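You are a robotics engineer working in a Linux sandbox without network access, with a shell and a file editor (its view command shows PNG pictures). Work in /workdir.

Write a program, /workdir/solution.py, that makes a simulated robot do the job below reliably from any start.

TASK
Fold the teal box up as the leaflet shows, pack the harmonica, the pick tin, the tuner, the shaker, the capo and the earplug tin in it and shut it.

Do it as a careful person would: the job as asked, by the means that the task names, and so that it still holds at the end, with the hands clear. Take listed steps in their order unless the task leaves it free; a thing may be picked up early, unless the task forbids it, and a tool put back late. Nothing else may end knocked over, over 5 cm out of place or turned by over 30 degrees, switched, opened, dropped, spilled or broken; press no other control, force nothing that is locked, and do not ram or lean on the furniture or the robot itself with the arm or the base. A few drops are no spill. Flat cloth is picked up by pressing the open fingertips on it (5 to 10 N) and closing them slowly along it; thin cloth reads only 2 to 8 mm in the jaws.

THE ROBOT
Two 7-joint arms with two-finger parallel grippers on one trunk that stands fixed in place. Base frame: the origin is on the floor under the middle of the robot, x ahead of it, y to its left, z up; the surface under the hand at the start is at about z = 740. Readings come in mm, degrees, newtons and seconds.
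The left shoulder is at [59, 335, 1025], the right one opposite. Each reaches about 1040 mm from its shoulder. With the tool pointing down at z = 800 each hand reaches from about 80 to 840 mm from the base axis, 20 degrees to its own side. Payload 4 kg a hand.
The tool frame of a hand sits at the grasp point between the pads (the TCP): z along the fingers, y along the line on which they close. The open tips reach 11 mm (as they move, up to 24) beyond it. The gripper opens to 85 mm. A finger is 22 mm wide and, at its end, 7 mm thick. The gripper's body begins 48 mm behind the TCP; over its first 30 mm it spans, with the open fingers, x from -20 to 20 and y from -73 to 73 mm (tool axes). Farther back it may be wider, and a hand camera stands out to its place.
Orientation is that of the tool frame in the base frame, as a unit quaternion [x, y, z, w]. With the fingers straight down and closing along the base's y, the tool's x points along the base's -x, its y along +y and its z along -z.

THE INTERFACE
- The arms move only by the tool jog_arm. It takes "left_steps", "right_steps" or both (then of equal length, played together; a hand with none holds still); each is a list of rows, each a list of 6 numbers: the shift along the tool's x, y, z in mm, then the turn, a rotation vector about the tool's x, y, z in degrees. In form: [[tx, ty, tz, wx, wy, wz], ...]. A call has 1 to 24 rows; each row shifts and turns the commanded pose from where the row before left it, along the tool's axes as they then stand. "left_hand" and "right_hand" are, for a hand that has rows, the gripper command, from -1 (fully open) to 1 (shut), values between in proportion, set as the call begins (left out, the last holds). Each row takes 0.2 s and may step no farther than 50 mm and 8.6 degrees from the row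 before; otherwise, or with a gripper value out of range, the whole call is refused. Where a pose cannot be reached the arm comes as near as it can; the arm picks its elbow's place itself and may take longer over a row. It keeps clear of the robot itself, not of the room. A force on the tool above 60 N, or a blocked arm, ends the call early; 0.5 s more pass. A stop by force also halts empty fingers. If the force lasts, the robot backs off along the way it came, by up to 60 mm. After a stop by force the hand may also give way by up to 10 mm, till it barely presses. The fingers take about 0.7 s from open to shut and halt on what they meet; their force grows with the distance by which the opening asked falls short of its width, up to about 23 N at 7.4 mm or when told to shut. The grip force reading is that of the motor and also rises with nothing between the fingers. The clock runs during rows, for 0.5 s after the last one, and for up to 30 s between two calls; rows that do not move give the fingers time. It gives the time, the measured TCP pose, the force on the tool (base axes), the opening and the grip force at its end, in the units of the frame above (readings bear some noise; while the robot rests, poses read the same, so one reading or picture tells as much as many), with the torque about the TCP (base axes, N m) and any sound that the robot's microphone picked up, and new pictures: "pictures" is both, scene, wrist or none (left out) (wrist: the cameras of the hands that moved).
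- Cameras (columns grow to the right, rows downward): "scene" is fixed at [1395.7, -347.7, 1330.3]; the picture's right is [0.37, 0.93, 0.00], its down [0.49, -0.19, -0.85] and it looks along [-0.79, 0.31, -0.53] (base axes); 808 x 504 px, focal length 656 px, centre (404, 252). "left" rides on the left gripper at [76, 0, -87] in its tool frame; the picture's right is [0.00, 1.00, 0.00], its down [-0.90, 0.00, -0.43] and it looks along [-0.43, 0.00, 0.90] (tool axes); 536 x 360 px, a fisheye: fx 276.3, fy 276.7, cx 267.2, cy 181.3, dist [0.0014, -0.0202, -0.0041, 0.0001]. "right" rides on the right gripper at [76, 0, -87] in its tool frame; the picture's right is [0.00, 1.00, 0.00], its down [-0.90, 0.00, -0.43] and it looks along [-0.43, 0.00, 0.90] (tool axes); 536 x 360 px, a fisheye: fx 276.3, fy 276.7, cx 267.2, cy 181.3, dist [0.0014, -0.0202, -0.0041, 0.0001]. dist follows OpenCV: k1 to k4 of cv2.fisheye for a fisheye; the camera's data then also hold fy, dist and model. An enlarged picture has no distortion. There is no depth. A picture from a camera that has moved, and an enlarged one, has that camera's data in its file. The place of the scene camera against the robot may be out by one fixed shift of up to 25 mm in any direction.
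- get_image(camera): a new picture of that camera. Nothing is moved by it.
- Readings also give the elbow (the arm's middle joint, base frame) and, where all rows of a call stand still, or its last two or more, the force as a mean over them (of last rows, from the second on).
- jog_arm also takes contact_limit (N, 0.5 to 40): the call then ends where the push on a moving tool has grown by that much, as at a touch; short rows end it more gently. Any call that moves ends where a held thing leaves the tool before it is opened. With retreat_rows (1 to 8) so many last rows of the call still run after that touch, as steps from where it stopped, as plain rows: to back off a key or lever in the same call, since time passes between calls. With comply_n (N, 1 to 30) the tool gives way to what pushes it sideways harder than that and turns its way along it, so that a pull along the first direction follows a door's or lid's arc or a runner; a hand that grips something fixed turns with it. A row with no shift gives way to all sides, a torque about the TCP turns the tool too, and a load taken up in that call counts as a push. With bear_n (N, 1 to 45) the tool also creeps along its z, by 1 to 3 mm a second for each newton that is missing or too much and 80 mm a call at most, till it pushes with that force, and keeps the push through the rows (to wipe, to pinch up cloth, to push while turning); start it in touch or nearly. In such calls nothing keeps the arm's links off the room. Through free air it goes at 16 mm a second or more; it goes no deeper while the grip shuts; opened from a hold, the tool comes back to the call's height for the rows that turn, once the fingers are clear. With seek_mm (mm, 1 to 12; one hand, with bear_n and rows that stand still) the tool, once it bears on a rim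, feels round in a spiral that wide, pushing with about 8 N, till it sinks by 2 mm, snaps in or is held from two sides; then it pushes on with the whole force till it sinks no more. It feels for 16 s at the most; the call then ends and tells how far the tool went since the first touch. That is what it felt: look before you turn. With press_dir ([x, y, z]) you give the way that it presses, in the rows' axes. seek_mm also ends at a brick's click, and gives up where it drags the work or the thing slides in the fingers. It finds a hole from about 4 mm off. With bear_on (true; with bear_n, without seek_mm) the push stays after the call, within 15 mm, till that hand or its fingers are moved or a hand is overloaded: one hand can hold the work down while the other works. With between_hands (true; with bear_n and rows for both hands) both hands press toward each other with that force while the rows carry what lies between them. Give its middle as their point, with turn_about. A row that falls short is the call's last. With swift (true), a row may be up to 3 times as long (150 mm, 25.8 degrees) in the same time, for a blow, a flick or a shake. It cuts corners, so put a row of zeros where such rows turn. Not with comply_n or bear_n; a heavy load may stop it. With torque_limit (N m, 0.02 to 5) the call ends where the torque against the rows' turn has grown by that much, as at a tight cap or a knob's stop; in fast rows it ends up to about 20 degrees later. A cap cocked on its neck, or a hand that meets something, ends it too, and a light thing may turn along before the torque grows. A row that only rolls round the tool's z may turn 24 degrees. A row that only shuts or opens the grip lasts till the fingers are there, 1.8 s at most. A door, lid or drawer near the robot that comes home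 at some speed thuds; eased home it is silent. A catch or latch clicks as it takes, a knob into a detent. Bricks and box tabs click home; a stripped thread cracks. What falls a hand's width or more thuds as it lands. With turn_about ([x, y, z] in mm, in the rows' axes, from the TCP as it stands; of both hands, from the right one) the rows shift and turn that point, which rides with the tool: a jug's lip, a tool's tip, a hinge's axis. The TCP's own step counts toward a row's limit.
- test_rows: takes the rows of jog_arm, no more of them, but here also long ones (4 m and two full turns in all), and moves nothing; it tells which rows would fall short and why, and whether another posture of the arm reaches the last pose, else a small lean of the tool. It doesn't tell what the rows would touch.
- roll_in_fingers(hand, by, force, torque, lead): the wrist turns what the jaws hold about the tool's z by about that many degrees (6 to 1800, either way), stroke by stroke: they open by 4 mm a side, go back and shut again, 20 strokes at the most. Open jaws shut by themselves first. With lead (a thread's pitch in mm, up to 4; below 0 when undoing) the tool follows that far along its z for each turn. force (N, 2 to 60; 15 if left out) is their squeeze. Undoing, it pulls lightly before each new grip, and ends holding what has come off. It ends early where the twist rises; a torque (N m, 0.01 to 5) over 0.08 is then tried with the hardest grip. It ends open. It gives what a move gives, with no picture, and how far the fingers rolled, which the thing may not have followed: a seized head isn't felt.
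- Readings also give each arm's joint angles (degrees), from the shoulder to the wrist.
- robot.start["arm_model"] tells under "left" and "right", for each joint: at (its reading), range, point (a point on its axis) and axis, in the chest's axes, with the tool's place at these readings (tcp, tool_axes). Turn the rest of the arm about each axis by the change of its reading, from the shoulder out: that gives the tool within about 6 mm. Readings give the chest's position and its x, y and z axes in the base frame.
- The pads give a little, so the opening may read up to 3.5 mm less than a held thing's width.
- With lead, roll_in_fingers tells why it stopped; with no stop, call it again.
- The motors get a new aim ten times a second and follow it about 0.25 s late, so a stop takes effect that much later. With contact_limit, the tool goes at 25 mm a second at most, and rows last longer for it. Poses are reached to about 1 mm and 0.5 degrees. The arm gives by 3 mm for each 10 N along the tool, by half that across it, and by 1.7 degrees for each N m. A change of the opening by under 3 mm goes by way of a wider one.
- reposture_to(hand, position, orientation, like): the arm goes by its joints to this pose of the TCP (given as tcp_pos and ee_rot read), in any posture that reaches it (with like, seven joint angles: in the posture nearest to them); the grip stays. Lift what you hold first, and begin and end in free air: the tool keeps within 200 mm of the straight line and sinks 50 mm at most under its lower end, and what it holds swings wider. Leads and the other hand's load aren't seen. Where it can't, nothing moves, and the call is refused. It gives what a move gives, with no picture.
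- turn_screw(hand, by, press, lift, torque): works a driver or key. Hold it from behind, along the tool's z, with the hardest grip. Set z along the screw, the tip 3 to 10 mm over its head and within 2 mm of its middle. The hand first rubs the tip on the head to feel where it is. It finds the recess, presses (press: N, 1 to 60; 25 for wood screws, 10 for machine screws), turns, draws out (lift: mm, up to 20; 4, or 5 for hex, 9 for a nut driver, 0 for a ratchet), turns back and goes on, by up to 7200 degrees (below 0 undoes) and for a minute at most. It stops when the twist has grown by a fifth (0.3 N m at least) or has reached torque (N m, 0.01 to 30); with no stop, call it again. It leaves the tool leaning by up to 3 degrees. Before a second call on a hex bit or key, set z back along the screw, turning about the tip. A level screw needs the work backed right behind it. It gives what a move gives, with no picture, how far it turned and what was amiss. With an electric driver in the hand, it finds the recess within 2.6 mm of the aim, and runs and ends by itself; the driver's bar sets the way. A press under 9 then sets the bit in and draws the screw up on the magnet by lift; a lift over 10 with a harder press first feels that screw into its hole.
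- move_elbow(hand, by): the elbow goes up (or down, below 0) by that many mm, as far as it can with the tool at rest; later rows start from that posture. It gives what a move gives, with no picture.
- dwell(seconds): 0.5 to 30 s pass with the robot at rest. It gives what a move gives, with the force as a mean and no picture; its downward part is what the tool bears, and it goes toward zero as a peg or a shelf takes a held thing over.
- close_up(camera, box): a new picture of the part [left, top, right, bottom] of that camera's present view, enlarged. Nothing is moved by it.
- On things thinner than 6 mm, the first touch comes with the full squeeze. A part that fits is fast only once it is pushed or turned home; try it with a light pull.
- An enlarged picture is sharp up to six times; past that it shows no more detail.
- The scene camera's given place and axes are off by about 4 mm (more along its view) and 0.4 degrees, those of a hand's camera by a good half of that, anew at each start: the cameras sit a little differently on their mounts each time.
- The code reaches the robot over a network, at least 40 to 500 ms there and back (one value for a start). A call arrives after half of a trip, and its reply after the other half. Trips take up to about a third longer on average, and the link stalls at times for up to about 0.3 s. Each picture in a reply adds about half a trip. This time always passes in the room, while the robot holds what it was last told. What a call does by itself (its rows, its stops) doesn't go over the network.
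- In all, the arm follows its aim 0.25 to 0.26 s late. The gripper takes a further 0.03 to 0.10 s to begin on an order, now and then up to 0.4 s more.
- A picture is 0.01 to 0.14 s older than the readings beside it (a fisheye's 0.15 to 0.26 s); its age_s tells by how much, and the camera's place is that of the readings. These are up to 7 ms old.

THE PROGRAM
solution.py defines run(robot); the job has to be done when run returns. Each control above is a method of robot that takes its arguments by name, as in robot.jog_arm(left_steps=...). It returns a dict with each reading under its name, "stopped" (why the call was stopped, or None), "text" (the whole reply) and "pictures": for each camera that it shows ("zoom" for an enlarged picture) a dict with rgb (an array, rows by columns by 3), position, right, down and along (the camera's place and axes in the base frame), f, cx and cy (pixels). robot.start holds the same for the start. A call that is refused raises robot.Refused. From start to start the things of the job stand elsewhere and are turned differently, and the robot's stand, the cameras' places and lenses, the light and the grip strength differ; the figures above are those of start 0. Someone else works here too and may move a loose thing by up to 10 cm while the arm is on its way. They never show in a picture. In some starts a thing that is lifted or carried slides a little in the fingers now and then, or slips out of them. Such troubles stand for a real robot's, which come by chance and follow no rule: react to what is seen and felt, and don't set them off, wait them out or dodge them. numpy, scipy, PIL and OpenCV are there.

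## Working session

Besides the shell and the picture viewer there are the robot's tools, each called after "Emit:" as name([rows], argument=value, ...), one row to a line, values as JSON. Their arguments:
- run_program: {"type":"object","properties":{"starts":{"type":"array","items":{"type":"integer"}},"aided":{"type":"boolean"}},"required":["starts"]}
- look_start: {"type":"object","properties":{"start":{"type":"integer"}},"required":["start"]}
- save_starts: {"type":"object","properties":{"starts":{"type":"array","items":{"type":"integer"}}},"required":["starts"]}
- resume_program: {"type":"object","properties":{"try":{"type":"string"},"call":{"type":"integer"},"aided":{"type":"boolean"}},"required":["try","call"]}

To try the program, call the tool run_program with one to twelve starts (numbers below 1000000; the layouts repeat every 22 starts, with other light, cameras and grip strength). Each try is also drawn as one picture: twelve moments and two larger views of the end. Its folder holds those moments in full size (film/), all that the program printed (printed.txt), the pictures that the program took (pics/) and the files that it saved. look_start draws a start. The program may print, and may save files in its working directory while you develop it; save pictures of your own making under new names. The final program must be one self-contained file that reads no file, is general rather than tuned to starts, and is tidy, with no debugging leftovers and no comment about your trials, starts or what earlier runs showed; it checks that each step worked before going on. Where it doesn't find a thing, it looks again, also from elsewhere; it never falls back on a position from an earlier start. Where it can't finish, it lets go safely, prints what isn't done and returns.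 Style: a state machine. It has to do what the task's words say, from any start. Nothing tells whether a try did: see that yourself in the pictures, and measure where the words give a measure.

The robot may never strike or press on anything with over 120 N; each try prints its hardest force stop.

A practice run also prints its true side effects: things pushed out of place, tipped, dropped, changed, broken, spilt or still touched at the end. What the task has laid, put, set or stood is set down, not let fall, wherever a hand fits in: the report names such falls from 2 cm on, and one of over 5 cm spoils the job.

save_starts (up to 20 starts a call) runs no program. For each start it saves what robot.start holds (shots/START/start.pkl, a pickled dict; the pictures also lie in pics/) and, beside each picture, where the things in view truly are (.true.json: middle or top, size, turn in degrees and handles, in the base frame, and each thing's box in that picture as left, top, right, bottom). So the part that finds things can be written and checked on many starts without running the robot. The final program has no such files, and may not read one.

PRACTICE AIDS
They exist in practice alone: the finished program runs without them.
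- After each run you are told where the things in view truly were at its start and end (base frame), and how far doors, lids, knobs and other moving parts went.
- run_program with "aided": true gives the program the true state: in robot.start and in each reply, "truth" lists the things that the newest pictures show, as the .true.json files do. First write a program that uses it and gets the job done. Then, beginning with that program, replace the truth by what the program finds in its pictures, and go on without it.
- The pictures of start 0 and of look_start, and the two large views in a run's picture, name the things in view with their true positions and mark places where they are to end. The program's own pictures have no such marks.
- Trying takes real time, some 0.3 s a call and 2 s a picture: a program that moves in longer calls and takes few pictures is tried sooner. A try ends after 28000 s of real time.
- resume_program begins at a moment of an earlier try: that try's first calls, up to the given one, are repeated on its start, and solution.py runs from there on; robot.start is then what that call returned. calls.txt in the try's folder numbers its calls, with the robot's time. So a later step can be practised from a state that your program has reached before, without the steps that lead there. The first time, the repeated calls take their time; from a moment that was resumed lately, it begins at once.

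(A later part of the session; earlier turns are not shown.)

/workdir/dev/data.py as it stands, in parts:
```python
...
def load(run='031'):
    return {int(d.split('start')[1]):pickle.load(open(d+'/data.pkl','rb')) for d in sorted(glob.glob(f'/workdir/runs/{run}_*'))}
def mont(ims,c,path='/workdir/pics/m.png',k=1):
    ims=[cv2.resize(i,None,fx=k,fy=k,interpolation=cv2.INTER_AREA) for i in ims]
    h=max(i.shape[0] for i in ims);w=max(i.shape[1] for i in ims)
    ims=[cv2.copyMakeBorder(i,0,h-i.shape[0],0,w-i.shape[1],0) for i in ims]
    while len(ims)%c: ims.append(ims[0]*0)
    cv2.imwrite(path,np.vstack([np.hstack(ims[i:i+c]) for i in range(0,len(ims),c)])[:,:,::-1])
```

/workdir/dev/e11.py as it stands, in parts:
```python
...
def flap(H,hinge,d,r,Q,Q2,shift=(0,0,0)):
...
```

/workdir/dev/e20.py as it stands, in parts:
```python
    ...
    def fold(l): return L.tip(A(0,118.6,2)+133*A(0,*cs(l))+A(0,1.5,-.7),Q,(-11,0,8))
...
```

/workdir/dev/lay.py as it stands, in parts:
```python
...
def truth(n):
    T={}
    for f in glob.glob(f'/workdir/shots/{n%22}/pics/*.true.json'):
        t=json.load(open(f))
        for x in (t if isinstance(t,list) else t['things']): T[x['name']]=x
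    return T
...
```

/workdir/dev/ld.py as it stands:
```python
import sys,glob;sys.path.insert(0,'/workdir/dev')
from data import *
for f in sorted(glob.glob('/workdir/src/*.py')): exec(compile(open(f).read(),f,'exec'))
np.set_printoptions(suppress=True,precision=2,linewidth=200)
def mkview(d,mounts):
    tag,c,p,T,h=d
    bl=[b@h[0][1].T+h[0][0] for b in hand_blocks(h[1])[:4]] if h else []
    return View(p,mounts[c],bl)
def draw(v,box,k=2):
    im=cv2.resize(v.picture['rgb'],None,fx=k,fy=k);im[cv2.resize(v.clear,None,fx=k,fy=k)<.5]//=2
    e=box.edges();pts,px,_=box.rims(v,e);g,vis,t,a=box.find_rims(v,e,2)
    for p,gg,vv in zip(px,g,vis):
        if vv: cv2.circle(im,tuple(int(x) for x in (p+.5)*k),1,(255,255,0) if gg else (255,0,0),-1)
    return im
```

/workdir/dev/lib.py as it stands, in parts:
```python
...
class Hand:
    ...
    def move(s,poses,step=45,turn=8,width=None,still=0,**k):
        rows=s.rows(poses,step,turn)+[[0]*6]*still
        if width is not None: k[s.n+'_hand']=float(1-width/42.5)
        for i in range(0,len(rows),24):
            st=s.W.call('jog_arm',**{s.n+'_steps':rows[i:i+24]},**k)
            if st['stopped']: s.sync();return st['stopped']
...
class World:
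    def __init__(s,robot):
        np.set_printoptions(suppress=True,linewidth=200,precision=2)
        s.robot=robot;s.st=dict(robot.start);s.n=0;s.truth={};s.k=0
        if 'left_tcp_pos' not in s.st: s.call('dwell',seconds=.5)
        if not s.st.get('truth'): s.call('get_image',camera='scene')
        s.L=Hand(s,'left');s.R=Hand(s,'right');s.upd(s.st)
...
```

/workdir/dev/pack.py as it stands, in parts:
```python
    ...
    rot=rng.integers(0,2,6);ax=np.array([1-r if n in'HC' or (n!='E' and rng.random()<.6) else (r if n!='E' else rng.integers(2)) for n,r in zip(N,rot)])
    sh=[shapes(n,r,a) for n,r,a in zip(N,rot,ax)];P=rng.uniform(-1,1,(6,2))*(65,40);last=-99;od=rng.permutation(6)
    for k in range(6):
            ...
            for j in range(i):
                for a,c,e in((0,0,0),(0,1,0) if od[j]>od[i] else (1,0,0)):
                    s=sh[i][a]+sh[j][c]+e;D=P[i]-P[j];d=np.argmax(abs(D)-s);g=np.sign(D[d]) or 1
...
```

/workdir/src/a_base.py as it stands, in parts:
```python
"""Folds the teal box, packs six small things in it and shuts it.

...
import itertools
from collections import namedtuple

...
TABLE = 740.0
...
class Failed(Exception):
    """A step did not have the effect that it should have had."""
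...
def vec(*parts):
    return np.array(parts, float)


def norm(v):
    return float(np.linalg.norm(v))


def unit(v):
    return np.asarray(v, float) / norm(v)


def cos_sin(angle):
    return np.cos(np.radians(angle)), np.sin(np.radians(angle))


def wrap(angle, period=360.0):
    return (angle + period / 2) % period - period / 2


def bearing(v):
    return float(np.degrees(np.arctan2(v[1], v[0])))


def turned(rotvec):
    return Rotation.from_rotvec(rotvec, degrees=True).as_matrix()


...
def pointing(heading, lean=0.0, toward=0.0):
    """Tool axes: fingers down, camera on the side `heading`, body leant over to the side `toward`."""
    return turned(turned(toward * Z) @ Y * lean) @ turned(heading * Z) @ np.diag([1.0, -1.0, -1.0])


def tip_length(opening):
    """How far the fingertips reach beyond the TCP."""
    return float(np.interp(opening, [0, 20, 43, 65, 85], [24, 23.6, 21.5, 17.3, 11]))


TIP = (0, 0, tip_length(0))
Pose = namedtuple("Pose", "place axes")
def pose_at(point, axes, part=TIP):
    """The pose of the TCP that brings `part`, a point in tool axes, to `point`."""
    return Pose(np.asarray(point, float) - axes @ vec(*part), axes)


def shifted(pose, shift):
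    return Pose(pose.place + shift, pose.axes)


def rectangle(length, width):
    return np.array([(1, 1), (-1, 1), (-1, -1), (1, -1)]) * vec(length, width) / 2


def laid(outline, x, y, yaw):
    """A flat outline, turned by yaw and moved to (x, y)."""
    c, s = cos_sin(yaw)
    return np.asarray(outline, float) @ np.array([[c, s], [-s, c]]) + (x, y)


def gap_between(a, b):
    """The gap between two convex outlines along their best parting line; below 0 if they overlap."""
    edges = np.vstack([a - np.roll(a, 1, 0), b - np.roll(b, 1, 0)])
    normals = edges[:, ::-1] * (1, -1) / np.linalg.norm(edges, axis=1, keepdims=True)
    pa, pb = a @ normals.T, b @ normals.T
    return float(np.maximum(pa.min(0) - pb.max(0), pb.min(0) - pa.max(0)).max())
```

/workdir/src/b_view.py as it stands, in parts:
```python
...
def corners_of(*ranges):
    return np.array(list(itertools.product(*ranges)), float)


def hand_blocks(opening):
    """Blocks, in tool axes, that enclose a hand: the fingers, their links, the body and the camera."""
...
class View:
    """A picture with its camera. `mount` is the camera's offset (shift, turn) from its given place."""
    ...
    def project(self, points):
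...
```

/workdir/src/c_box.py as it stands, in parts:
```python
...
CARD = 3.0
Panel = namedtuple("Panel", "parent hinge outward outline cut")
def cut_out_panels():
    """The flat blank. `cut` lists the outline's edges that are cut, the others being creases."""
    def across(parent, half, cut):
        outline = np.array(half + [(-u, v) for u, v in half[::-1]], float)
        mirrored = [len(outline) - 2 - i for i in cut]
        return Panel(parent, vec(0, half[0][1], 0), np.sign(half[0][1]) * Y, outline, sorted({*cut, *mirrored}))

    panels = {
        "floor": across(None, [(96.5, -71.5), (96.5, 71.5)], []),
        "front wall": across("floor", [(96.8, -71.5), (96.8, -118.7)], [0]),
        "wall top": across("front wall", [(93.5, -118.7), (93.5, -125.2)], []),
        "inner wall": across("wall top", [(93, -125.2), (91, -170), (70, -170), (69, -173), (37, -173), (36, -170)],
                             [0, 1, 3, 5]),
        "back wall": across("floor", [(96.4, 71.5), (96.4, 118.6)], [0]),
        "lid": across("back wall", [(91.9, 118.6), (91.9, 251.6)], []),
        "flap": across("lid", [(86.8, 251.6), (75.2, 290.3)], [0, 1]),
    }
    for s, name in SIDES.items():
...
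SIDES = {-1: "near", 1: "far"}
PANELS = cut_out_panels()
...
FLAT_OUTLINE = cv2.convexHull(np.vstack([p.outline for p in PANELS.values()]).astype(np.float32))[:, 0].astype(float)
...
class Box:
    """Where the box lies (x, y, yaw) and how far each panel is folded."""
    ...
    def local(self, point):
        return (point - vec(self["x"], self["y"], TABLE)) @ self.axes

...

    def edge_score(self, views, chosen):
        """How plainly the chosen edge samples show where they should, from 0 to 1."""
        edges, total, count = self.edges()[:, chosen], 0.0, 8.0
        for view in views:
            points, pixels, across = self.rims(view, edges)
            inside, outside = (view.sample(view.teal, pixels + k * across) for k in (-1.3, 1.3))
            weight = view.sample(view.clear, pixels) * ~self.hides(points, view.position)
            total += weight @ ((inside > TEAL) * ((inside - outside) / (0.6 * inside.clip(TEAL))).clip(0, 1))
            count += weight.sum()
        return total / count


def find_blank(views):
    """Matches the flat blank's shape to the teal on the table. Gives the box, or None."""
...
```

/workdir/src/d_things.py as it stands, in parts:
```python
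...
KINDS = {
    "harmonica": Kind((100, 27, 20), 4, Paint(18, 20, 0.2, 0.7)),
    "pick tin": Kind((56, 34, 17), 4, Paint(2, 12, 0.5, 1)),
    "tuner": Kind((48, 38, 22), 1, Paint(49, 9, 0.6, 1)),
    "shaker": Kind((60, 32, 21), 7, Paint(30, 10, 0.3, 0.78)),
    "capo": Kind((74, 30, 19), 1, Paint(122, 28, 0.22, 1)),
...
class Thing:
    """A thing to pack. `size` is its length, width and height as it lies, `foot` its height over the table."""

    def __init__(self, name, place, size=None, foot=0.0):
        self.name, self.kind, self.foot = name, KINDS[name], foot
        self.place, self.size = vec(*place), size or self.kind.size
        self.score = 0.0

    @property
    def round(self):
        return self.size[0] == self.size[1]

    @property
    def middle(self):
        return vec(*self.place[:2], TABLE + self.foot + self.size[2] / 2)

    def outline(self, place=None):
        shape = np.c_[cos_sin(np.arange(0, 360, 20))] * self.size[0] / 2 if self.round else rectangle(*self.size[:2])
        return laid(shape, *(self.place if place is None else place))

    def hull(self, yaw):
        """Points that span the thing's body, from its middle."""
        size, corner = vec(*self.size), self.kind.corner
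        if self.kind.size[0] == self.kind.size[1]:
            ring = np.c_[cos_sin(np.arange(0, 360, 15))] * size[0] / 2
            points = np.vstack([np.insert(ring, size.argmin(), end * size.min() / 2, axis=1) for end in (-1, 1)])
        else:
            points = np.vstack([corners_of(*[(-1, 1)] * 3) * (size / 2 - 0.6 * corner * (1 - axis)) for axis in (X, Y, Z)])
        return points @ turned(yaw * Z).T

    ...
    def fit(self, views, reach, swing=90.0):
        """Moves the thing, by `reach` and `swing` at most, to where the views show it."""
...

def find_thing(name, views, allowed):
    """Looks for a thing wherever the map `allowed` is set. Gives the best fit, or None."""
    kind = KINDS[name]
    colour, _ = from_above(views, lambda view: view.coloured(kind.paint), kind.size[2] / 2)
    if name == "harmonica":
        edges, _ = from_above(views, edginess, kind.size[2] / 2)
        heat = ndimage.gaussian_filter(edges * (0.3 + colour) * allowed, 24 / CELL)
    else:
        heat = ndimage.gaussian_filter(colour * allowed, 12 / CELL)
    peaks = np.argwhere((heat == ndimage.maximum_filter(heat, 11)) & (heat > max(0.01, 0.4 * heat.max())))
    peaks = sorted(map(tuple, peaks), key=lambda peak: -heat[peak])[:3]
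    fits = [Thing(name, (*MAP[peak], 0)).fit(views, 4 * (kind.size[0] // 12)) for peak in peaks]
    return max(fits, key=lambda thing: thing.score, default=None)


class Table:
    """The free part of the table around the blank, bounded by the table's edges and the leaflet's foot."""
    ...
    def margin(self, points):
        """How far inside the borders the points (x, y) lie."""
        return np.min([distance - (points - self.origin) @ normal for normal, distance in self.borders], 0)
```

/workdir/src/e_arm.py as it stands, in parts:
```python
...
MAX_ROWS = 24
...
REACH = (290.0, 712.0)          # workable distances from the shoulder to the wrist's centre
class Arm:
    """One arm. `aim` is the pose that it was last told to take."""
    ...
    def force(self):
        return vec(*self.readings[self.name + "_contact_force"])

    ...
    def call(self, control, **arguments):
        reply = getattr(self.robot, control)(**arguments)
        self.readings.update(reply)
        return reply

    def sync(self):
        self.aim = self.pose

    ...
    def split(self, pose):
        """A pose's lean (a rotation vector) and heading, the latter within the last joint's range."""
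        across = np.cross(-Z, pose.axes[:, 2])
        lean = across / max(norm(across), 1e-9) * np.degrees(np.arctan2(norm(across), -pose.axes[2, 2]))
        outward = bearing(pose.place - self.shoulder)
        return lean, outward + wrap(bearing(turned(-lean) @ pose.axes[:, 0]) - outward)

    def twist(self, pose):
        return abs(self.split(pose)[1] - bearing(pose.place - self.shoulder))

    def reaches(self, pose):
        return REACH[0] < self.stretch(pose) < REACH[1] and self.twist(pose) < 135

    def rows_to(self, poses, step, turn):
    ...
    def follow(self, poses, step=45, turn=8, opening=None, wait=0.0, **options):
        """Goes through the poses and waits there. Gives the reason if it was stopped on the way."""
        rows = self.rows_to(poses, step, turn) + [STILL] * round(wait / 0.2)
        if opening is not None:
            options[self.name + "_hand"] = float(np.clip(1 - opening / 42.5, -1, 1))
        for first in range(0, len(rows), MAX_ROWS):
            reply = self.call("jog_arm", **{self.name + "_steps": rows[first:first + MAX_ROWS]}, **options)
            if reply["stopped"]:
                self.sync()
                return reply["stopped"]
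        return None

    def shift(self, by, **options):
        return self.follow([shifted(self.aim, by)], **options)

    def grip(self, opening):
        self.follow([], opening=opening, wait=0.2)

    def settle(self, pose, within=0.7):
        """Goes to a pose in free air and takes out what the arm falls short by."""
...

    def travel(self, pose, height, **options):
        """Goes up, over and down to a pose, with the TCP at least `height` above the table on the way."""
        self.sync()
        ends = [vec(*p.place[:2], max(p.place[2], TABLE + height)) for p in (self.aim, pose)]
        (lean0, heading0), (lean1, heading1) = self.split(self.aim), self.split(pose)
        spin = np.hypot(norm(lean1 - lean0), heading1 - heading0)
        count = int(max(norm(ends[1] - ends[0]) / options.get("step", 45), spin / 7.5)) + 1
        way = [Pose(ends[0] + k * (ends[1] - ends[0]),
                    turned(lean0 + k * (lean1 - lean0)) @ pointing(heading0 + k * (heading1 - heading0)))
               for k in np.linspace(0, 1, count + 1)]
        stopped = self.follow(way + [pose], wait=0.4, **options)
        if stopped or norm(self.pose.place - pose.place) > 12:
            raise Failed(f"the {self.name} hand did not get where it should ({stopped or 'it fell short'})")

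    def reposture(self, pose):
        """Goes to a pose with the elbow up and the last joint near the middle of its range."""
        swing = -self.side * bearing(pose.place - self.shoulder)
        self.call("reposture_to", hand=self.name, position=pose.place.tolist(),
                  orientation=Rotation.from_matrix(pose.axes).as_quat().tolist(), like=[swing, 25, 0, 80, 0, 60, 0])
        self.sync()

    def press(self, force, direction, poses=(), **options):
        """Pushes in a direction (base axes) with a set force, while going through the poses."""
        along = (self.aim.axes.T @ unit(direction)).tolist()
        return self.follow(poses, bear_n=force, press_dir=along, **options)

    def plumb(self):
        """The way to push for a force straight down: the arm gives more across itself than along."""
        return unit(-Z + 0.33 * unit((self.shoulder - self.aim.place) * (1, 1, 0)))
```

```bash
cd /workdir/dev; sed -e 's/;od=rng.permutation(6)/;od=rng.permutation(4)[[0,1,2,3,3,3]]*(int(sys.argv[1])==1)/' -e 's/for a,c,e in((0,0,0),(0,1,0) if od\[j\]>od\[i\] else (1,0,0)):/for a,c,e in [(0,0,0)]+[(0,1,0)]*int(od[j]>=od[i])+[(1,0,0)]*int(od[j]<=od[i]):/' -e 's/25000/16000/' pack.py > pack2.py; (timeout 500 python pack2.py 1 > /tmp/p1.txt &  timeout 500 python pack2.py 2 > /tmp/p2.txt; wait); cat /tmp/p1.txt; echo; cat /tmp/p2.txt
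```

```text
1.9 0 [('H', 68.6, -0.8, 90, 'u', 0), ('P', -65.1, 18.4, 90, 'u', 2), ('T', 18.8, 11.4, 0, 'v', 1), ('S', 23.1, -34.6, 0, 'v', 3), ('C', -45.8, -35.6, 0, 'v', 3), ('E', -26.6, 9.9, 0, 'v', 3)]
1.8 0 [('H', -18.9, -0.8, 90, 'u', 2), ('P', 65.2, -22.8, 90, 'u', 0), ('T', -63.2, -26.8, 90, 'u', 1), ('S', 21.4, -20.8, 90, 'u', 3), ('C', 33.4, 35.0, 0, 'v', 3), ('E', -62.7, 18.5, 90, 'u', 3)]
3.7 1 [('H', -15.2, -0.6, 90, 'u', 1), ('P', 19.0, -20.8, 90, 'v', 3), ('T', -61.3, -26.6, 90, 'u', 0), ('S', 64.3, -20.6, 90, 'u', 2), ('C', 39.0, 37.0, 0, 'v', 2), ('E', -60.8, 20.5, 0, 'u', 2)]
3.1 1 [('H', 7.9, -0.7, 90, 'u', 1), ('P', -53.0, 0.6, 0, 'u', 3), ('T', 58.7, -30.4, 0, 'v', 0), ('S', -52.7, 36.7, 0, 'v', 2), ('C', -45.7, -34.4, 0, 'v', 2), ('E', 63.2, 20.1, 90, 'v', 2)]
3.1 2 [('H', -32.7, -35.9, 0, 'v', 1), ('P', -17.3, 8.7, 90, 'u', 2), ('T', 56.9, -31.7, 0, 'u', 0), ('S', 18.8, 20.4, 90, 'v', 3), ('C', -61.4, 17.7, 90, 'u', 3), ('E', 63.2, 18.9, 0, 'v', 3)]
3.1 2 [('H', -18.1, -0.7, 90, 'u', 0), ('P', 65.7, -21.4, 90, 'v', 3), ('T', -58.7, -30.4, 0, 'v', 1), ('S', 14.4, -19.4, 90, 'v', 2), ('C', 45.7, 37.6, 0, 'v', 2), ('E', -63.2, 20.1, 90, 'v', 2)]
1.8 3 [('H', -68.7, -0.8, 90, 'u', 1), ('P', -25.5, -33.8, 0, 'u', 0), ('T', -0.7, 23.0, 90, 'v', 2), ('S', -37.5, 23.9, 90, 'v', 3), ('C', 60.0, 1.0, 90, 'u', 3), ('E', 23.8, -31.2, 0, 'v', 3)]
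0.9 3 [('H', 28.9, -37.4, 0, 'v', 3), ('P', -54.9, -33.9, 0, 'u', 1), ('T', -58.9, 35.9, 0, 'u', 2), ('S', -52.9, -0.0, 0, 'u', 0), ('C', 2.0, 14.0, 90, 'u', 0), ('E', 60.3, -3.5, 0, 'v', 0)]

1.8 0 [('H', -16.8, -0.8, 90, 'u', 0), ('P', 24.5, -22.8, 90, 'u', 0), ('T', 22.5, 34.9, 0, 'v', 0), ('S', -66.2, -20.8, 90, 'u', 0), ('C', 67.2, -13.8, 90, 'u', 0), ('E', -60.5, 30.4, 90, 'u', 0)]
0.6 0 [('H', -21.8, -0.9, 90, 'u', 0), ('P', -65.9, -22.9, 90, 'u', 0), ('T', -63.9, 29.7, 90, 'u', 0), ('S', 22.3, 26.7, 0, 'v', 0), ('C', 67.9, -13.9, 90, 'u', 0), ('E', 20.8, -31.4, 90, 'u', 0)]
1.8 1 [('H', -68.7, 0.1, 90, 'u', 0), ('P', 22.4, 18.1, 90, 'v', 0), ('T', -29.4, -31.7, 0, 'v', 0), ('S', 66.2, 11.1, 90, 'u', 0), ('C', 33.4, -35.7, 0, 'v', 0), ('E', -24.9, 17.6, 90, 'u', 0)]
1.4 1 [('H', 32.9, 38.0, 0, 'v', 0), ('P', 25.2, -22.9, 90, 'v', 0), ('T', -63.6, -26.9, 90, 'u', 0), ('S', -18.2, -20.9, 90, 'u', 0), ('C', 67.6, -13.9, 90, 'u', 0), ('E', -63.1, 21.5, 90, 'u', 0)]
0.9 2 [('H', -12.5, -0.9, 90, 'u', 0), ('P', -54.9, -33.9, 0, 'v', 0), ('T', -63.9, 17.0, 90, 'v', 0), ('S', 66.9, 19.0, 90, 'v', 0), ('C', 39.0, -35.9, 0, 'v', 0), ('E', 21.5, 30.5, 90, 'v', 0)]
0.5 2 [('H', -22.0, -1.0, 90, 'u', 0), ('P', 29.0, 38.0, 0, 'u', 0), ('T', -64.0, -27.0, 90, 'u', 0), ('S', 31.0, 4.5, 0, 'u', 0), ('C', 29.0, -36.0, 0, 'v', 0), ('E', -63.5, 30.0, 0, 'v', 0)]
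0.5 3 [('H', 69.5, -1.0, 90, 'u', 0), ('P', 2.5, -1.5, 0, 'u', 0), ('T', -59.0, -4.5, 0, 'u', 0), ('S', -4.5, -35.0, 0, 'u', 0), ('C', 2.5, 40.0, 0, 'v', 0), ('E', -63.5, 34.5, 90, 'u', 0)]
-0.8 3 [('H', -16.9, -37.6, 0, 'v', 0), ('P', -55.1, -7.9, 0, 'u', 0), ('T', -59.1, 27.4, 0, 'u', 0), ('S', 53.1, 39.1, 0, 'u', 0), ('C', 55.6, -13.9, 90, 'u', 0), ('E', 12.9, 3.6, 0, 'v', 0)]
```

```bash
cd /workdir; grep -h -A2 press runs/031_*/log.txt | head -40; tail -5 runs/030_start19/calls.txt | cut -c1-250; tail -32 runs/030_start19/printed.txt | cut -c1-220; grep -h "^#" runs/019_start19/printed.txt runs/020_start19/printed.txt | cut -c1-200
```

```text
shaker 60 press [-0.9 -0.2  6.1] [0.4 1.9 4.7]
shaker drag [-14.5   3.8   0. ] [ 2.2 -0.5  4.3] [1.2 1.8 4.6]
shaker moved [-12.   6.   0.] 0.0
capo 30 press [1.5 1.4 5.5] [-0.1 -0.   0.3]
capo drag [-14.   -5.3   0. ] [1.1 0.  4.8] [ 0.2 -0.5  0.4]
capo moved [-15.  -5.   0.] 0.0
earplug tin 30 press [ 1.2 -1.1  4.8] [0.2 1.6 0.4]
earplug tin drag [-14.3   4.6   0. ] [ 1.9 -0.8  5.1] [0.8 1.4 0.3]
earplug tin moved [-12.   4.   0.] 0.0
--
shaker 25 press [-3.1 -0.3  5.3] [-1.2 -0.2 -0.5]
shaker drag [-14.6   3.3   0. ] [1.1 0.  5.1] [-0.1  0.2 -0.5]
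shaker moved [-14.   4.   0.] 0.0
capo 35 press [1.2 0.3 4.8] [-0.7 -0.7  1.4]
capo drag [-14.2  -4.9   0. ] [1.7 1.1 4.6] [ 0.1 -0.5  1.2]
capo moved [-16.  -6.   0.] -1.0
earplug tin 60 press [0.9 0.5 5.1] [1.9 1.3 4.6]
earplug tin drag [-14.5  -4.    0. ] [1.4 1.4 5.6] [2.7 0.9 4.6]
earplug tin moved [-11.  -4.   0.] -1.0
--
shaker 20 press [-0.7 -0.7  5.6] [ 4.  -1.4 -1.3]
shaker drag [-14.2  -4.8   0. ] [2.2 1.6 6.1] [ 5.3 -1.  -1.4]
shaker moved [-13.  -4.   0.] -1.0
earplug tin 40 press [-1.1 -0.1  6.4] [-0.3 -1.3  2. ]
earplug tin drag [-14.5  -3.9   0. ] [-0.9  1.6  6.8] [ 0.6 -1.1  2.9]
earplug tin moved [-14.  -3.   0.] -26.0
--
shaker 45 press [ 1.5 -0.1  5.6] [-0.   3.   2.7]
shaker drag [-14.   -5.5   0. ] [ 1.6 -0.3  5.3] [0.9 3.9 2.8]
shaker moved [-14.  -5.   0.] 0.0
capo 30 press [1.3 0.3 6. ] [ 0.7 -0.8  0.3]
capo drag [-14.5  -3.9   0. ] [-0.2  0.2  3. ] [-0.8 -0.6 -2.4]
capo moved [-2.  1.  0.] 0.0
earplug tin 35 press [ 1.5 -0.7  4.7] [-0.5 -0.2  1.4]
earplug tin drag [-14.4   4.2   0. ] [ 1.3 -0.6  4.8] [0.  0.3 1.4]
earplug tin moved [-15.   5.   0.] 0.0
--
shaker 45 press [0.6 0.1 5. ] [-0.7 -2.1  2.8]
shaker drag [-14.2   4.7   0. ] [ 0.1 -0.3  3.6] [ 0.4 -2.8  2.7]
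shaker moved [-13.   4.   0.] 0.0
288 445.1 s jog_arm
289 446.1 s jog_arm
290 446.2 s close_up
291 467.0 s dwell
292 467.1 s close_up
 l tip [  1.3 134.5  14.8] dev [1.3 2.9 1.5] F [0.7 6.9 2.6] w 0.1 elb [ 394.  310. 1278.]
#3 low [540.0, -60.0, 741.0] -6.0 0 {'wt': 90.1, 'l': 75.1, 'fw': 89.7, 'iw': 89.1, 'rfe': 89.7, 'rlw': 96.6, 'rbe': 82.2}
 l tip [  0.9 126.   47.2] dev [ 0.8  2.  -0.4] F [ 1.8  3.9 -1.2] w 0.1 elb [ 368.  285. 1308.]
#5 sp [540.0, -60.0, 748.0] -5.0 5 {'wt': 90.0, 'l': 66.7, 'fw': 90.5, 'iw': 89.1, 'bw': 17.0, 'rfe': 90.6, 'rbe': 82.2, 'rlw': 96.6}
 l tip [  0.3 113.1  64. ] dev [ 0.3  1.9 -0.3] F [-0.1  3.5 -0.8] w 0.1 elb [ 358.  266. 1318.]
#7 sp [540.0, -60.0, 749.0] -5.0 6 {'wt': 90.0, 'l': 63.3, 'fw': 90.5, 'iw': 89.1, 'bw': 34.5, 'rbe': 84.3, 'lbe': 84.3, 'rlw': 96.6}
 l tip [ 0.2 94.  74.4] dev [ 0.2 -0.6  0.7] F [-0.4  1.9  0.6] w 0.1 elb [ 345.  255. 1323.]
#9 sp [541.0, -59.0, 744.0] -5.0 2 {'wt': 90.0, 'l': 61.5, 'fw': 90.5, 'iw': 89.1, 'bw': 52.7, 'rfe': 90.6, 'rbe': 86.6, 'lbe': 86.6}
 l tip [ 0.6 39.9 77.3] dev [ 0.6 -1.2  2. ] F [-0.1  1.8  1.4] w 0.1 elb [ 344.  224. 1315.]
#11 sp [541.0, -59.0, 742.0] -5.0 0 {'wt': 90.0, 'l': 59.4, 'fw': 89.8, 'iw': 89.1, 'lf': 53.4, 'bw': 85.7, 'rfe': 89.6, 'rlw': 96.4}
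 l tip [-0.3 31.  74.7] dev [-0.4 -1.4  1.7] F [-0.3  0.9  0.3] w 0.1 elb [ 347.  228. 1316.]
#13 150 [541.0, -59.0, 742.0] -5.0 0 {'wt': 90.0, 'l': 59.6, 'fw': 89.7, 'iw': 89.1, 'lf': 53.3, 'bw': 89.9, 'rfe': 89.6, 'rlw': 96.4}
 r tip [  0.7 -48.8  95.8] dev [0.6 0.5 0.3] F [-0.   0.1  1.3] w 45.8 elb [ 306. -213. 1346.]
#21 cage [540.0, -61.0, 741.0] -5.0 0 {'lf': 53.3, 'l': 64.5, 'bw': 89.4, 'wt': 89.9, 'iw': 89.3, 'fw': 89.4, 'rbe': 89.5, 'lbe': 89.5}
 l tip [ 0.5 82.9 34.4] dev [ 0.5 -1.   1. ] F [0.3 0.2 0.5] w 0.1 elb [ 358.  231. 1305.]
#23 back [540.0, -61.0, 741.0] -5.0 0 {'lf': 53.3, 'bw': 89.2, 'l': 64.6, 'wt': 89.9, 'rbe': 89.5, 'lbe': 89.5, 'iw': 89.3, 'fw': 89.4}
 r tip [  1.4 -25.1  81.5] dev [ 1.3 -1.1  1.3] F [-0.1 -3.4  2.6] w 44.8 elb [ 316. -241. 1348.]
 l tip [ 1.1 85.1 34.7] dev [1.1 1.1 1.3] F [0.7 4.2 0. ] w 0.1 elb [ 359.  231. 1305.]
#25 bent [541.0, -62.0, 741.0] -5.0 0 {'lf': 112.8, 'bw': 84.3, 'l': 69.9, 'wt': 89.9, 'rbe': 89.1, 'lbe': 89.1, 'iw': 89.3, 'fw': 89.4}
 r tip [  0.9 -32.2  59.3] dev [ 0.9 -1.1 -0.1] F [ 0.  -4.1  1.3] w 45.8 elb [ 337. -315. 1342.]
 l tip [ 1.  84.9 34.8] dev [1.  0.9 1.4] F [-0.5  3.3  0.1] w 0.1 elb [ 360.  231. 1303.]
#27 in [541.0, -61.0, 741.0] -6.0 0 {'lf': 107.1, 'bw': 86.1, 'wt': 89.9, 'l': 80.6, 'iw': 89.3, 'fw': 89.4, 'rbe': 89.3, 'lbe': 89.3}
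 r tip [  0.9 -58.4  54. ] dev [ 0.9 -0.1  0.9] F [-1.2  0.2  2. ] w 45.4 elb [ 319. -219. 1337.]
 l tip [ 0.4 82.8 34.4] dev [ 0.4 -1.1  1. ] F [-0.9  0.  -0.5] w 0.1 elb [ 358.  230. 1306.]
#29 low [539.0, -76.0, 741.0] -6.0 0 {'wt': 89.9, 'lf': 89.8, 'bw': 87.0, 'l': 88.8, 'iw': 89.3, 'fw': 89.4, 'lbe': 89.3, 'rbe': 89.3}
 r tip [  1.  -58.6  47.4] dev [ 0.9 -0.1  3.3] F [-1.5 -0.7  5.9] w 45.7 elb [ 324. -214. 1334.]
 l tip [ 0.3 82.7 34.5] dev [ 0.3 -1.2  1.1] F [-0.  -0.7 -0.1] w 0.1 elb [ 358.  230. 1306.]
#31 home [539.0, -76.0, 741.0] -6.0 0 {'wt': 89.8, 'lf': 86.8, 'bw': 87.3, 'iw': 89.3, 'fw': 89.4, 'l': 92.7, 'rfe': 89.6, 'lbe': 89.4}
#36 free [539.0, -76.0, 741.0] -6.0 0 {'wt': 89.8, 'l': 92.7, 'lf': 86.8, 'iw': 89.3, 'fw': 89.4, 'bw': 87.3, 'rfe': 89.6, 'lbe': 89.4}
#38 later [539.0, -76.0, 741.0] -6.0 0 {'wt': 89.8, 'l': 92.7, 'lf': 86.8, 'iw': 89.3, 'fw': 89.4, 'bw': 87.3, 'rfe': 89.6, 'lbe': 89.4}
#10 rel [542.0, -54.0, 741.0] -5.0 0 {'iw': 31.9, 'wt': 36.7, 'fw': 4.8, 'ls': 78.6, 'rs': 78.6, 'rfe': 71.3, 'lbe': -1.1}
#16 bear [542.0, -54.0, 741.0] -5.0 0 {'iw': 36.4, 'wt': 56.6, 'fw': 4.5, 'rfe': 71.3, 'lfe': 70.9, 'ls': 78.6, 'rs': 78.6}
#20 lift [543.0, -53.0, 741.0] -5.0 0 {'wt': 34.1, 'iw': 30.9, 'fw': 78.2, 'rfe': 86.3, 'lfe': 86.6, 'ls': 71.4, 'rs': 71.8}
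#22 rel [543.0, -53.0, 741.0] -5.0 0 {'iw': 30.9, 'wt': 34.1, 'fw': 36.8, 'lfe': 70.8, 'rfe': 71.3, 'ls': 71.4, 'rs': 71.8}
#27 up [543.0, -53.0, 741.0] -5.0 0 {'wt': 33.1, 'iw': 30.3, 'fw': 81.7, 'rfe': 91.9, 'lfe': 92.1, 'ls': 69.9, 'rs': 70.2}
#29 a38 [543.0, -53.0, 741.0] -5.0 0 {'wt': 38.2, 'iw': 37.2, 'fw': 91.1, 'rfe': 108.7, 'lfe': 109.0, 'ls': 75.6, 'rs': 75.8}
#31 a24 [543.0, -53.0, 741.0] -5.0 0 {'wt': 42.1, 'iw': 40.2, 'fw': 92.9, 'rfe': 109.8, 'lfe': 110.2, 'ls': 79.9, 'rs': 80.0}
#3 a24 [543.0, -53.0, 741.0] -5.0 0 {'wt': 46.0, 'iw': 48.2, 'fw': 91.9, 'rfe': 106.7, 'lfe': 106.4, 'ls': 83.3, 'rs': 83.3, 'lbe': -1.1}
#5 a16 [543.0, -53.0, 741.0] -5.0 0 {'wt': 42.1, 'iw': 57.1, 'fw': 91.7, 'rfe': 105.8, 'lfe': 105.4, 'ls': 84.0, 'rs': 84.1, 'lbe': -1.1}
#7 a8 [543.0, -53.0, 741.0] -5.0 0 {'wt': 34.3, 'iw': 74.1, 'fw': 91.2, 'rfe': 102.7, 'lfe': 102.3, 'ls': 85.2, 'rs': 85.3, 'lbe': -1.1}
#10 a0 [543.0, -53.0, 741.0] -5.0 0 {'iw': 72.2, 'wt': 78.8, 'fw': 89.1, 'rfe': 90.8, 'lfe': 90.8, 'ls': 88.2, 'rs': 88.2, 'lbe': -1.1}
#12 a0 [543.0, -53.0, 741.0] -5.0 0 {'wt': 78.6, 'iw': 89.0, 'fw': 88.7, 'rfe': 89.6, 'lfe': 89.6, 'ls': 88.4, 'rs': 88.4, 'lbe': -1.1}
#14 pinch [543.0, -53.0, 741.0] -5.0 0 {'wt': 70.6, 'iw': 109.5, 'fw': 90.0, 'rfe': 89.6, 'lfe': 89.6, 'ls': 88.4, 'rs': 88.4, 'lbe': -1.1}
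#17 rel [543.0, -53.0, 741.0] -5.0 0 {'wt': 70.7, 'iw': 108.0, 'fw': 89.8, 'ls': 88.4, 'rs': 88.4, 'lbe': -1.1, 'rbe': -1.1, 'rfe': 89.6}
```

```bash
cd /workdir; python - <<'E'
import re
def sub(f,a,b):
    s=open(f).read(); assert s.count(a)==1,(f,a,s.count(a)); open(f,'w').write(s.replace(a,b))
f='src/a_base.py'
sub(f,'from collections import namedtuple','from collections import Counter, namedtuple')
sub(f,'''def gap_between(a, b):
    """The gap between two convex outlines along their best parting line; below 0 if they overlap."""''','''def gap_between(a, b, shifts=(0, 0)):
    """The gap between two convex outlines, below 0 if they overlap, for each shift of the first."""''')
sub(f,'''    pa, pb = a @ normals.T, b @ normals.T
    return float(np.maximum(pa.min(0) - pb.max(0), pb.min(0) - pa.max(0)).max())''','''    pa, pb, moved = a @ normals.T, b @ normals.T, np.asarray(shifts) @ normals.T
    return np.maximum(pa.min(0) - pb.max(0) + moved, pb.min(0) - pa.max(0) - moved).max(-1)''')
sub(f,'''def laid(''','''def circle(diameter):
    return np.c_[cos_sin(np.arange(0, 360, 15))] * diameter / 2


def mirrored(half):
    """An outline that is symmetric in u, from its half."""
    return np.array(half + [(-u, v) for u, v in half[::-1]], float)


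def laid(''')
f='src/c_box.py'
sub(f,'''        outline = np.array(half + [(-u, v) for u, v in half[::-1]], float)
        mirrored = [len(outline) - 2 - i for i in cut]
        return Panel(parent, vec(0, half[0][1], 0), np.sign(half[0][1]) * Y, outline, sorted({*cut, *mirrored}))''','''        cut = sorted({*cut, *(2 * len(half) - 2 - i for i in cut)})
        return Panel(parent, vec(0, half[0][1], 0), np.sign(half[0][1]) * Y, mirrored(half), cut)''')
f='src/d_things.py'
sub(f,'''        shape = np.c_[cos_sin(np.arange(0, 360, 20))] * self.size[0] / 2 if self.round else rectangle(*self.size[:2])''','''        shape = circle(self.size[0]) if self.round else rectangle(*self.size[:2])''')
sub(f,'''            ring = np.c_[cos_sin(np.arange(0, 360, 15))] * size[0] / 2
''','''            ring = circle(size[0])
''')
sub(f,'''    @property
    def middle''','''    @property
    def seen(self):
        return self.score > (0.28 if self.name == "harmonica" else 0.43)

    @property
    def middle''')
f='src/e_arm.py'
sub(f,'''        """Goes through the poses and waits there. Gives the reason if it was stopped on the way."""''','''        """Goes through the poses and waits there. With a contact limit, gives the reason for a stop."""''')
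sub(f,'''                self.sync()
                return reply["stopped"]''','''                self.sync()
                if "contact_limit" in options:
                    return reply["stopped"]
                raise Failed(f"the {self.name} hand was stopped: {reply['stopped']}")''')
s=open(f).read()
a=s.index('    def travel');b=s.index('    def reposture')
s=s[:a]+'''    def travel(self, pose, height=110, via=(), step=45, **options):
        """Goes up, over the points `via` and down to a pose, with the TCP at least `height` over the table."""
        self.sync()
        stops = np.array([vec(*p[:2], max(p[2], TABLE + height)) for p in (self.aim.place, *via, pose.place)])
        marks = np.r_[0, (np.linalg.norm(np.diff(stops, axis=0), axis=1) + 0.01).cumsum()]
        (lean0, heading0), (lean1, heading1) = self.split(self.aim), self.split(pose)
        count = int(max(marks[-1] / step, np.hypot(norm(lean1 - lean0), heading1 - heading0) / 7.5)) + 1
        way = [Pose(vec(*(np.interp(k * marks[-1], marks, column) for column in stops.T)),
                    turned(lean0 + k * (lean1 - lean0)) @ pointing(heading0 + k * (heading1 - heading0)))
               for k in np.linspace(0, 1, count + 1)]
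        self.follow(way + [pose], step, wait=0.2, **options)
        if norm(self.pose.place - pose.place) > 12:
            raise Failed(f"the {self.name} hand fell short of its aim")

'''+s[b:]
s+='''

def move_together(ways, **options):
    """Moves both hands at once. `ways` gives each arm as many poses, a short step apart."""
    rows = {arm.name + "_steps": arm.rows_to(poses, 45, 8) for arm, poses in ways.items()}
    reply = next(iter(ways)).call("jog_arm", **rows, **options)
    for arm in ways:
        arm.sync()
    if reply["stopped"]:
        raise Failed(f"the hands were stopped: {reply['stopped']}")
'''
open(f,'w').write(s)
E
cat > src/f_plan.py <<'E'
# ---------------------------------------------------------------- where things go

WORK_ZONE = mirrored([(40, -215), (160, -135), (185, -20), (178, 215), (95, 300), (20, 330)])
FOOTING = mirrored([(20, -120), (110, -85), (175, 10), (170, 230), (90, 305), (10, 348)])
WRIST_SPOTS = {"left": [(160, 195), (138, 112), (-174, 195)], "right": [(172, 10), (-140, -115)]}
GRID = MAP[::2, ::2]
INSIDE = laid(rectangle(190, 130), 0, 1.5, 0)
SLOTS = {                       # u, v and turn of each thing, in an order that leaves room for the fingers
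    "capo": (-10.8, -32.4, 0),
    "pick tin": (57.4, -22.5, 90),
    "harmonica": (-65.5, 1.0, 90),
    "earplug tin": (59.5, 29.6, 90),
    "shaker": (-22.8, 17.5, 90),
    "tuner": (16.8, 20.5, 90),
}


def choose_place(table, things, arms):
    """Where to fold the box: on the free table, within reach of both hands, with few things in the way."""
    options = []
    for yaw in range(-60, 61, 5):
        room = table.margin(GRID[..., None, :] + laid(FOOTING, 0, 0, yaw)).min(-1)
        for arm in arms:
            wrists = GRID[..., None, :] + laid(WRIST_SPOTS[arm.name], 0, 0, yaw)
            stretch = np.linalg.norm(wrists - arm.shoulder[:2], axis=-1)
            room = np.minimum(room, np.minimum(REACH[1] - stretch.max(-1), stretch.min(-1) - REACH[0]))
        crowd = sum(gap_between(laid(WORK_ZONE, 0, 0, yaw), thing.outline(), GRID) < 0 for thing in things)
        cost = 10 * (-room).clip(0) - 0.5 * room.clip(0, 12) + 6 * crowd + abs(yaw) + 0.1 * abs(GRID[..., 0] - 530)
        options.append((cost.min(), (*GRID.reshape(-1, 2)[cost.argmin()], yaw)))
    return vec(*min(options)[1])


def lengthwise(thing):
    return thing.name == "tuner"


def grip_width(thing):
    return thing.size[0 if lengthwise(thing) else 1]


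def grip_turn(thing):
    """The hand's heading, taken from the thing's long axis."""
    return 90 * lengthwise(thing)


def finger_outline(thing, place, play):
    """What the fingers cover when they stand around a thing with that much play."""
    return laid(rectangle(24, grip_width(thing) + play + 12), *place[:2], place[2] + grip_turn(thing))


def grip_pose(arm, thing, place, foot):
    """The hand upright around a thing, with the wrist turned the shorter way."""
    outward = bearing(place[:2] - arm.shoulder[:2])
    heading = outward + wrap(place[2] + grip_turn(thing) - outward, 180)
    return pose_at(vec(*place[:2], TABLE + foot + 4.5), pointing(heading), (0, 0, tip_length(grip_width(thing))))


def clearance(outline, obstacles, shifts=(0, 0)):
    return np.min([gap_between(outline, obstacle, shifts) for obstacle in obstacles], 0)


def within_reach(arm, spots):
    stretch = np.linalg.norm(spots - arm.shoulder[:2], axis=-1)
    return (stretch > REACH[0] + 15) & (stretch < REACH[1] - 20)


def plan_stroke(thing, obstacles, table, arms):
    """The next straight stroke that slides a thing, around the obstacles, to where it can be picked up."""
    room = np.minimum(clearance(rectangle(1, 1), obstacles, GRID), table.margin(GRID) - 15)
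    radius = np.hypot(*thing.size[:2]) / 2
    goal = (room > max(radius, 42) + 8) & np.any([within_reach(arm, GRID) for arm in arms], 0)
    toll = 0.3 * (radius + 6 - room).clip(0)
    to_go = np.where(goal, 0.0, 1e4)
    for _ in range(130):
        nearer = ndimage.grey_erosion(to_go, structure=-np.hypot(*np.mgrid[-1:2, -1:2]))
        to_go = np.minimum(to_go, nearer + toll)
    strokes = np.vstack([laid(circle(2 * length), 0, 0, turn) for length in range(15, 111, 5) for turn in (0, 7.5)])
    cells = (thing.place[:2] + np.linspace(0, 1, 12)[:, None, None] * strokes - GRID[0, 0]) / (2 * CELL)
    tolls, rest = (ndimage.map_coordinates(chart, cells.transpose(2, 0, 1), order=1, mode="nearest")
                   for chart in (toll, to_go))
    return strokes[np.argmin(np.linalg.norm(strokes, axis=1) / (2 * CELL) * (0.8 + tolls.mean(0)) + rest[-1])]
E
cat > src/g_cell.py <<'E'
# ---------------------------------------------------------------- the robot at its table

Hold = namedtuple("Hold", "hand point axes force")


class Cell:
    """The robot and what it knows of the table, the box and the things."""

    def __init__(self, robot):
        self.robot, self.readings = robot, dict(robot.start)
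        self.arms = self.left, self.right = [Arm(robot, self.readings, name) for name in ("left", "right")]
        self.mounts = {camera: np.zeros(6) for camera in ("left", "right", "scene")}
        self.scene = self.box = self.table = None
        self.place = None       # where the box is to be folded
        self.holding = None     # how a hand now holds the box down
        self.carrying = None    # the hand that has a thing, and where it took it
        self.things, self.packed = {}, set()

    def other(self, arm):
        return self.left if arm is self.right else self.right

    def view(self, camera, frame=None):
        """A new picture, or an enlarged part of one, with the hands masked out."""
        if frame is None:
            picture = self.robot.get_image(camera=camera)["pictures"][camera]
        else:
            picture = self.robot.close_up(camera=camera, box=frame)["pictures"]["zoom"]
        blocks = [arm.pose.place + block @ arm.pose.axes.T for arm in self.arms
                  for block in hand_blocks(arm.opening)[:4 if arm.name == camera else None]]
        return View(picture, self.mounts[camera], blocks)

    def scene_view(self, points):
        """The part of the scene camera's view that holds the points."""
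        pixels = self.scene.project(points).clip(0, self.scene.rgb.shape[1::-1])
        frame = np.r_[pixels.min(0), pixels.max(0)].astype(int).tolist()
        return self.view("scene", frame if np.ptp(pixels, axis=0).min() > 30 else None)

    def look(self, *changed):
        """Brings the box's place and folds up to date; the folds `changed` may have moved far."""
        views = [self.scene_view(self.box.point(corners_of((-150, 150), (-180, 300), (0, 70))))]
        views += [self.view(arm.name) for arm in self.arms]
        if not self.box.track(views, changed):
            raise Failed("the box is not where it was")
        return views

    @property
    def midline(self):
        return 0.0 if self.place is None else self.place[1] + 60

    def rest(self, arm):
        """Takes a hand out of the other one's way."""
        pose = Pose(vec(330, self.midline - 50 + 310 * arm.side, TABLE + 350), pointing(0, 10, 180))
        if norm(arm.pose.place - pose.place) > 20:
            arm.travel(pose, 150)

    def approach(self, arm, point, axes, part=TIP, **options):
        """Brings a hand to a point in the box frame, around the hand that holds the box."""
        start, via = self.box.local(arm.pose.place), []
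        if self.holding and abs(start[0] - point[0]) > 70:
            lane = self.holding.point[1] + 115 * arm.side
            via = [self.box.point((u, lane, 0)) for u, v, _ in (start, point) if (lane - v) * arm.side > 0]
        arm.travel(self.box.pose(point, axes, part), via=via, **options)

    def trace(self, arm, points, axes, part=TIP, step=12, **options):
        """Leads a part of the hand through points in the box frame."""
        return arm.follow([self.box.pose(point, axes, part) for point in points], step, **options)

    def descend(self, arm, point, axes, part=TIP):
        """Comes down on a free spot beside the box, feeling for anything that lies there."""
        self.approach(arm, (*point[:2], max(point[2], 28)), axes, part, opening=0)
        if point[2] < 24 and self.trace(arm, [point], axes, part, contact_limit=6):
            raise Failed("something lies where the fingers have to go")

    def hold(self, hold):
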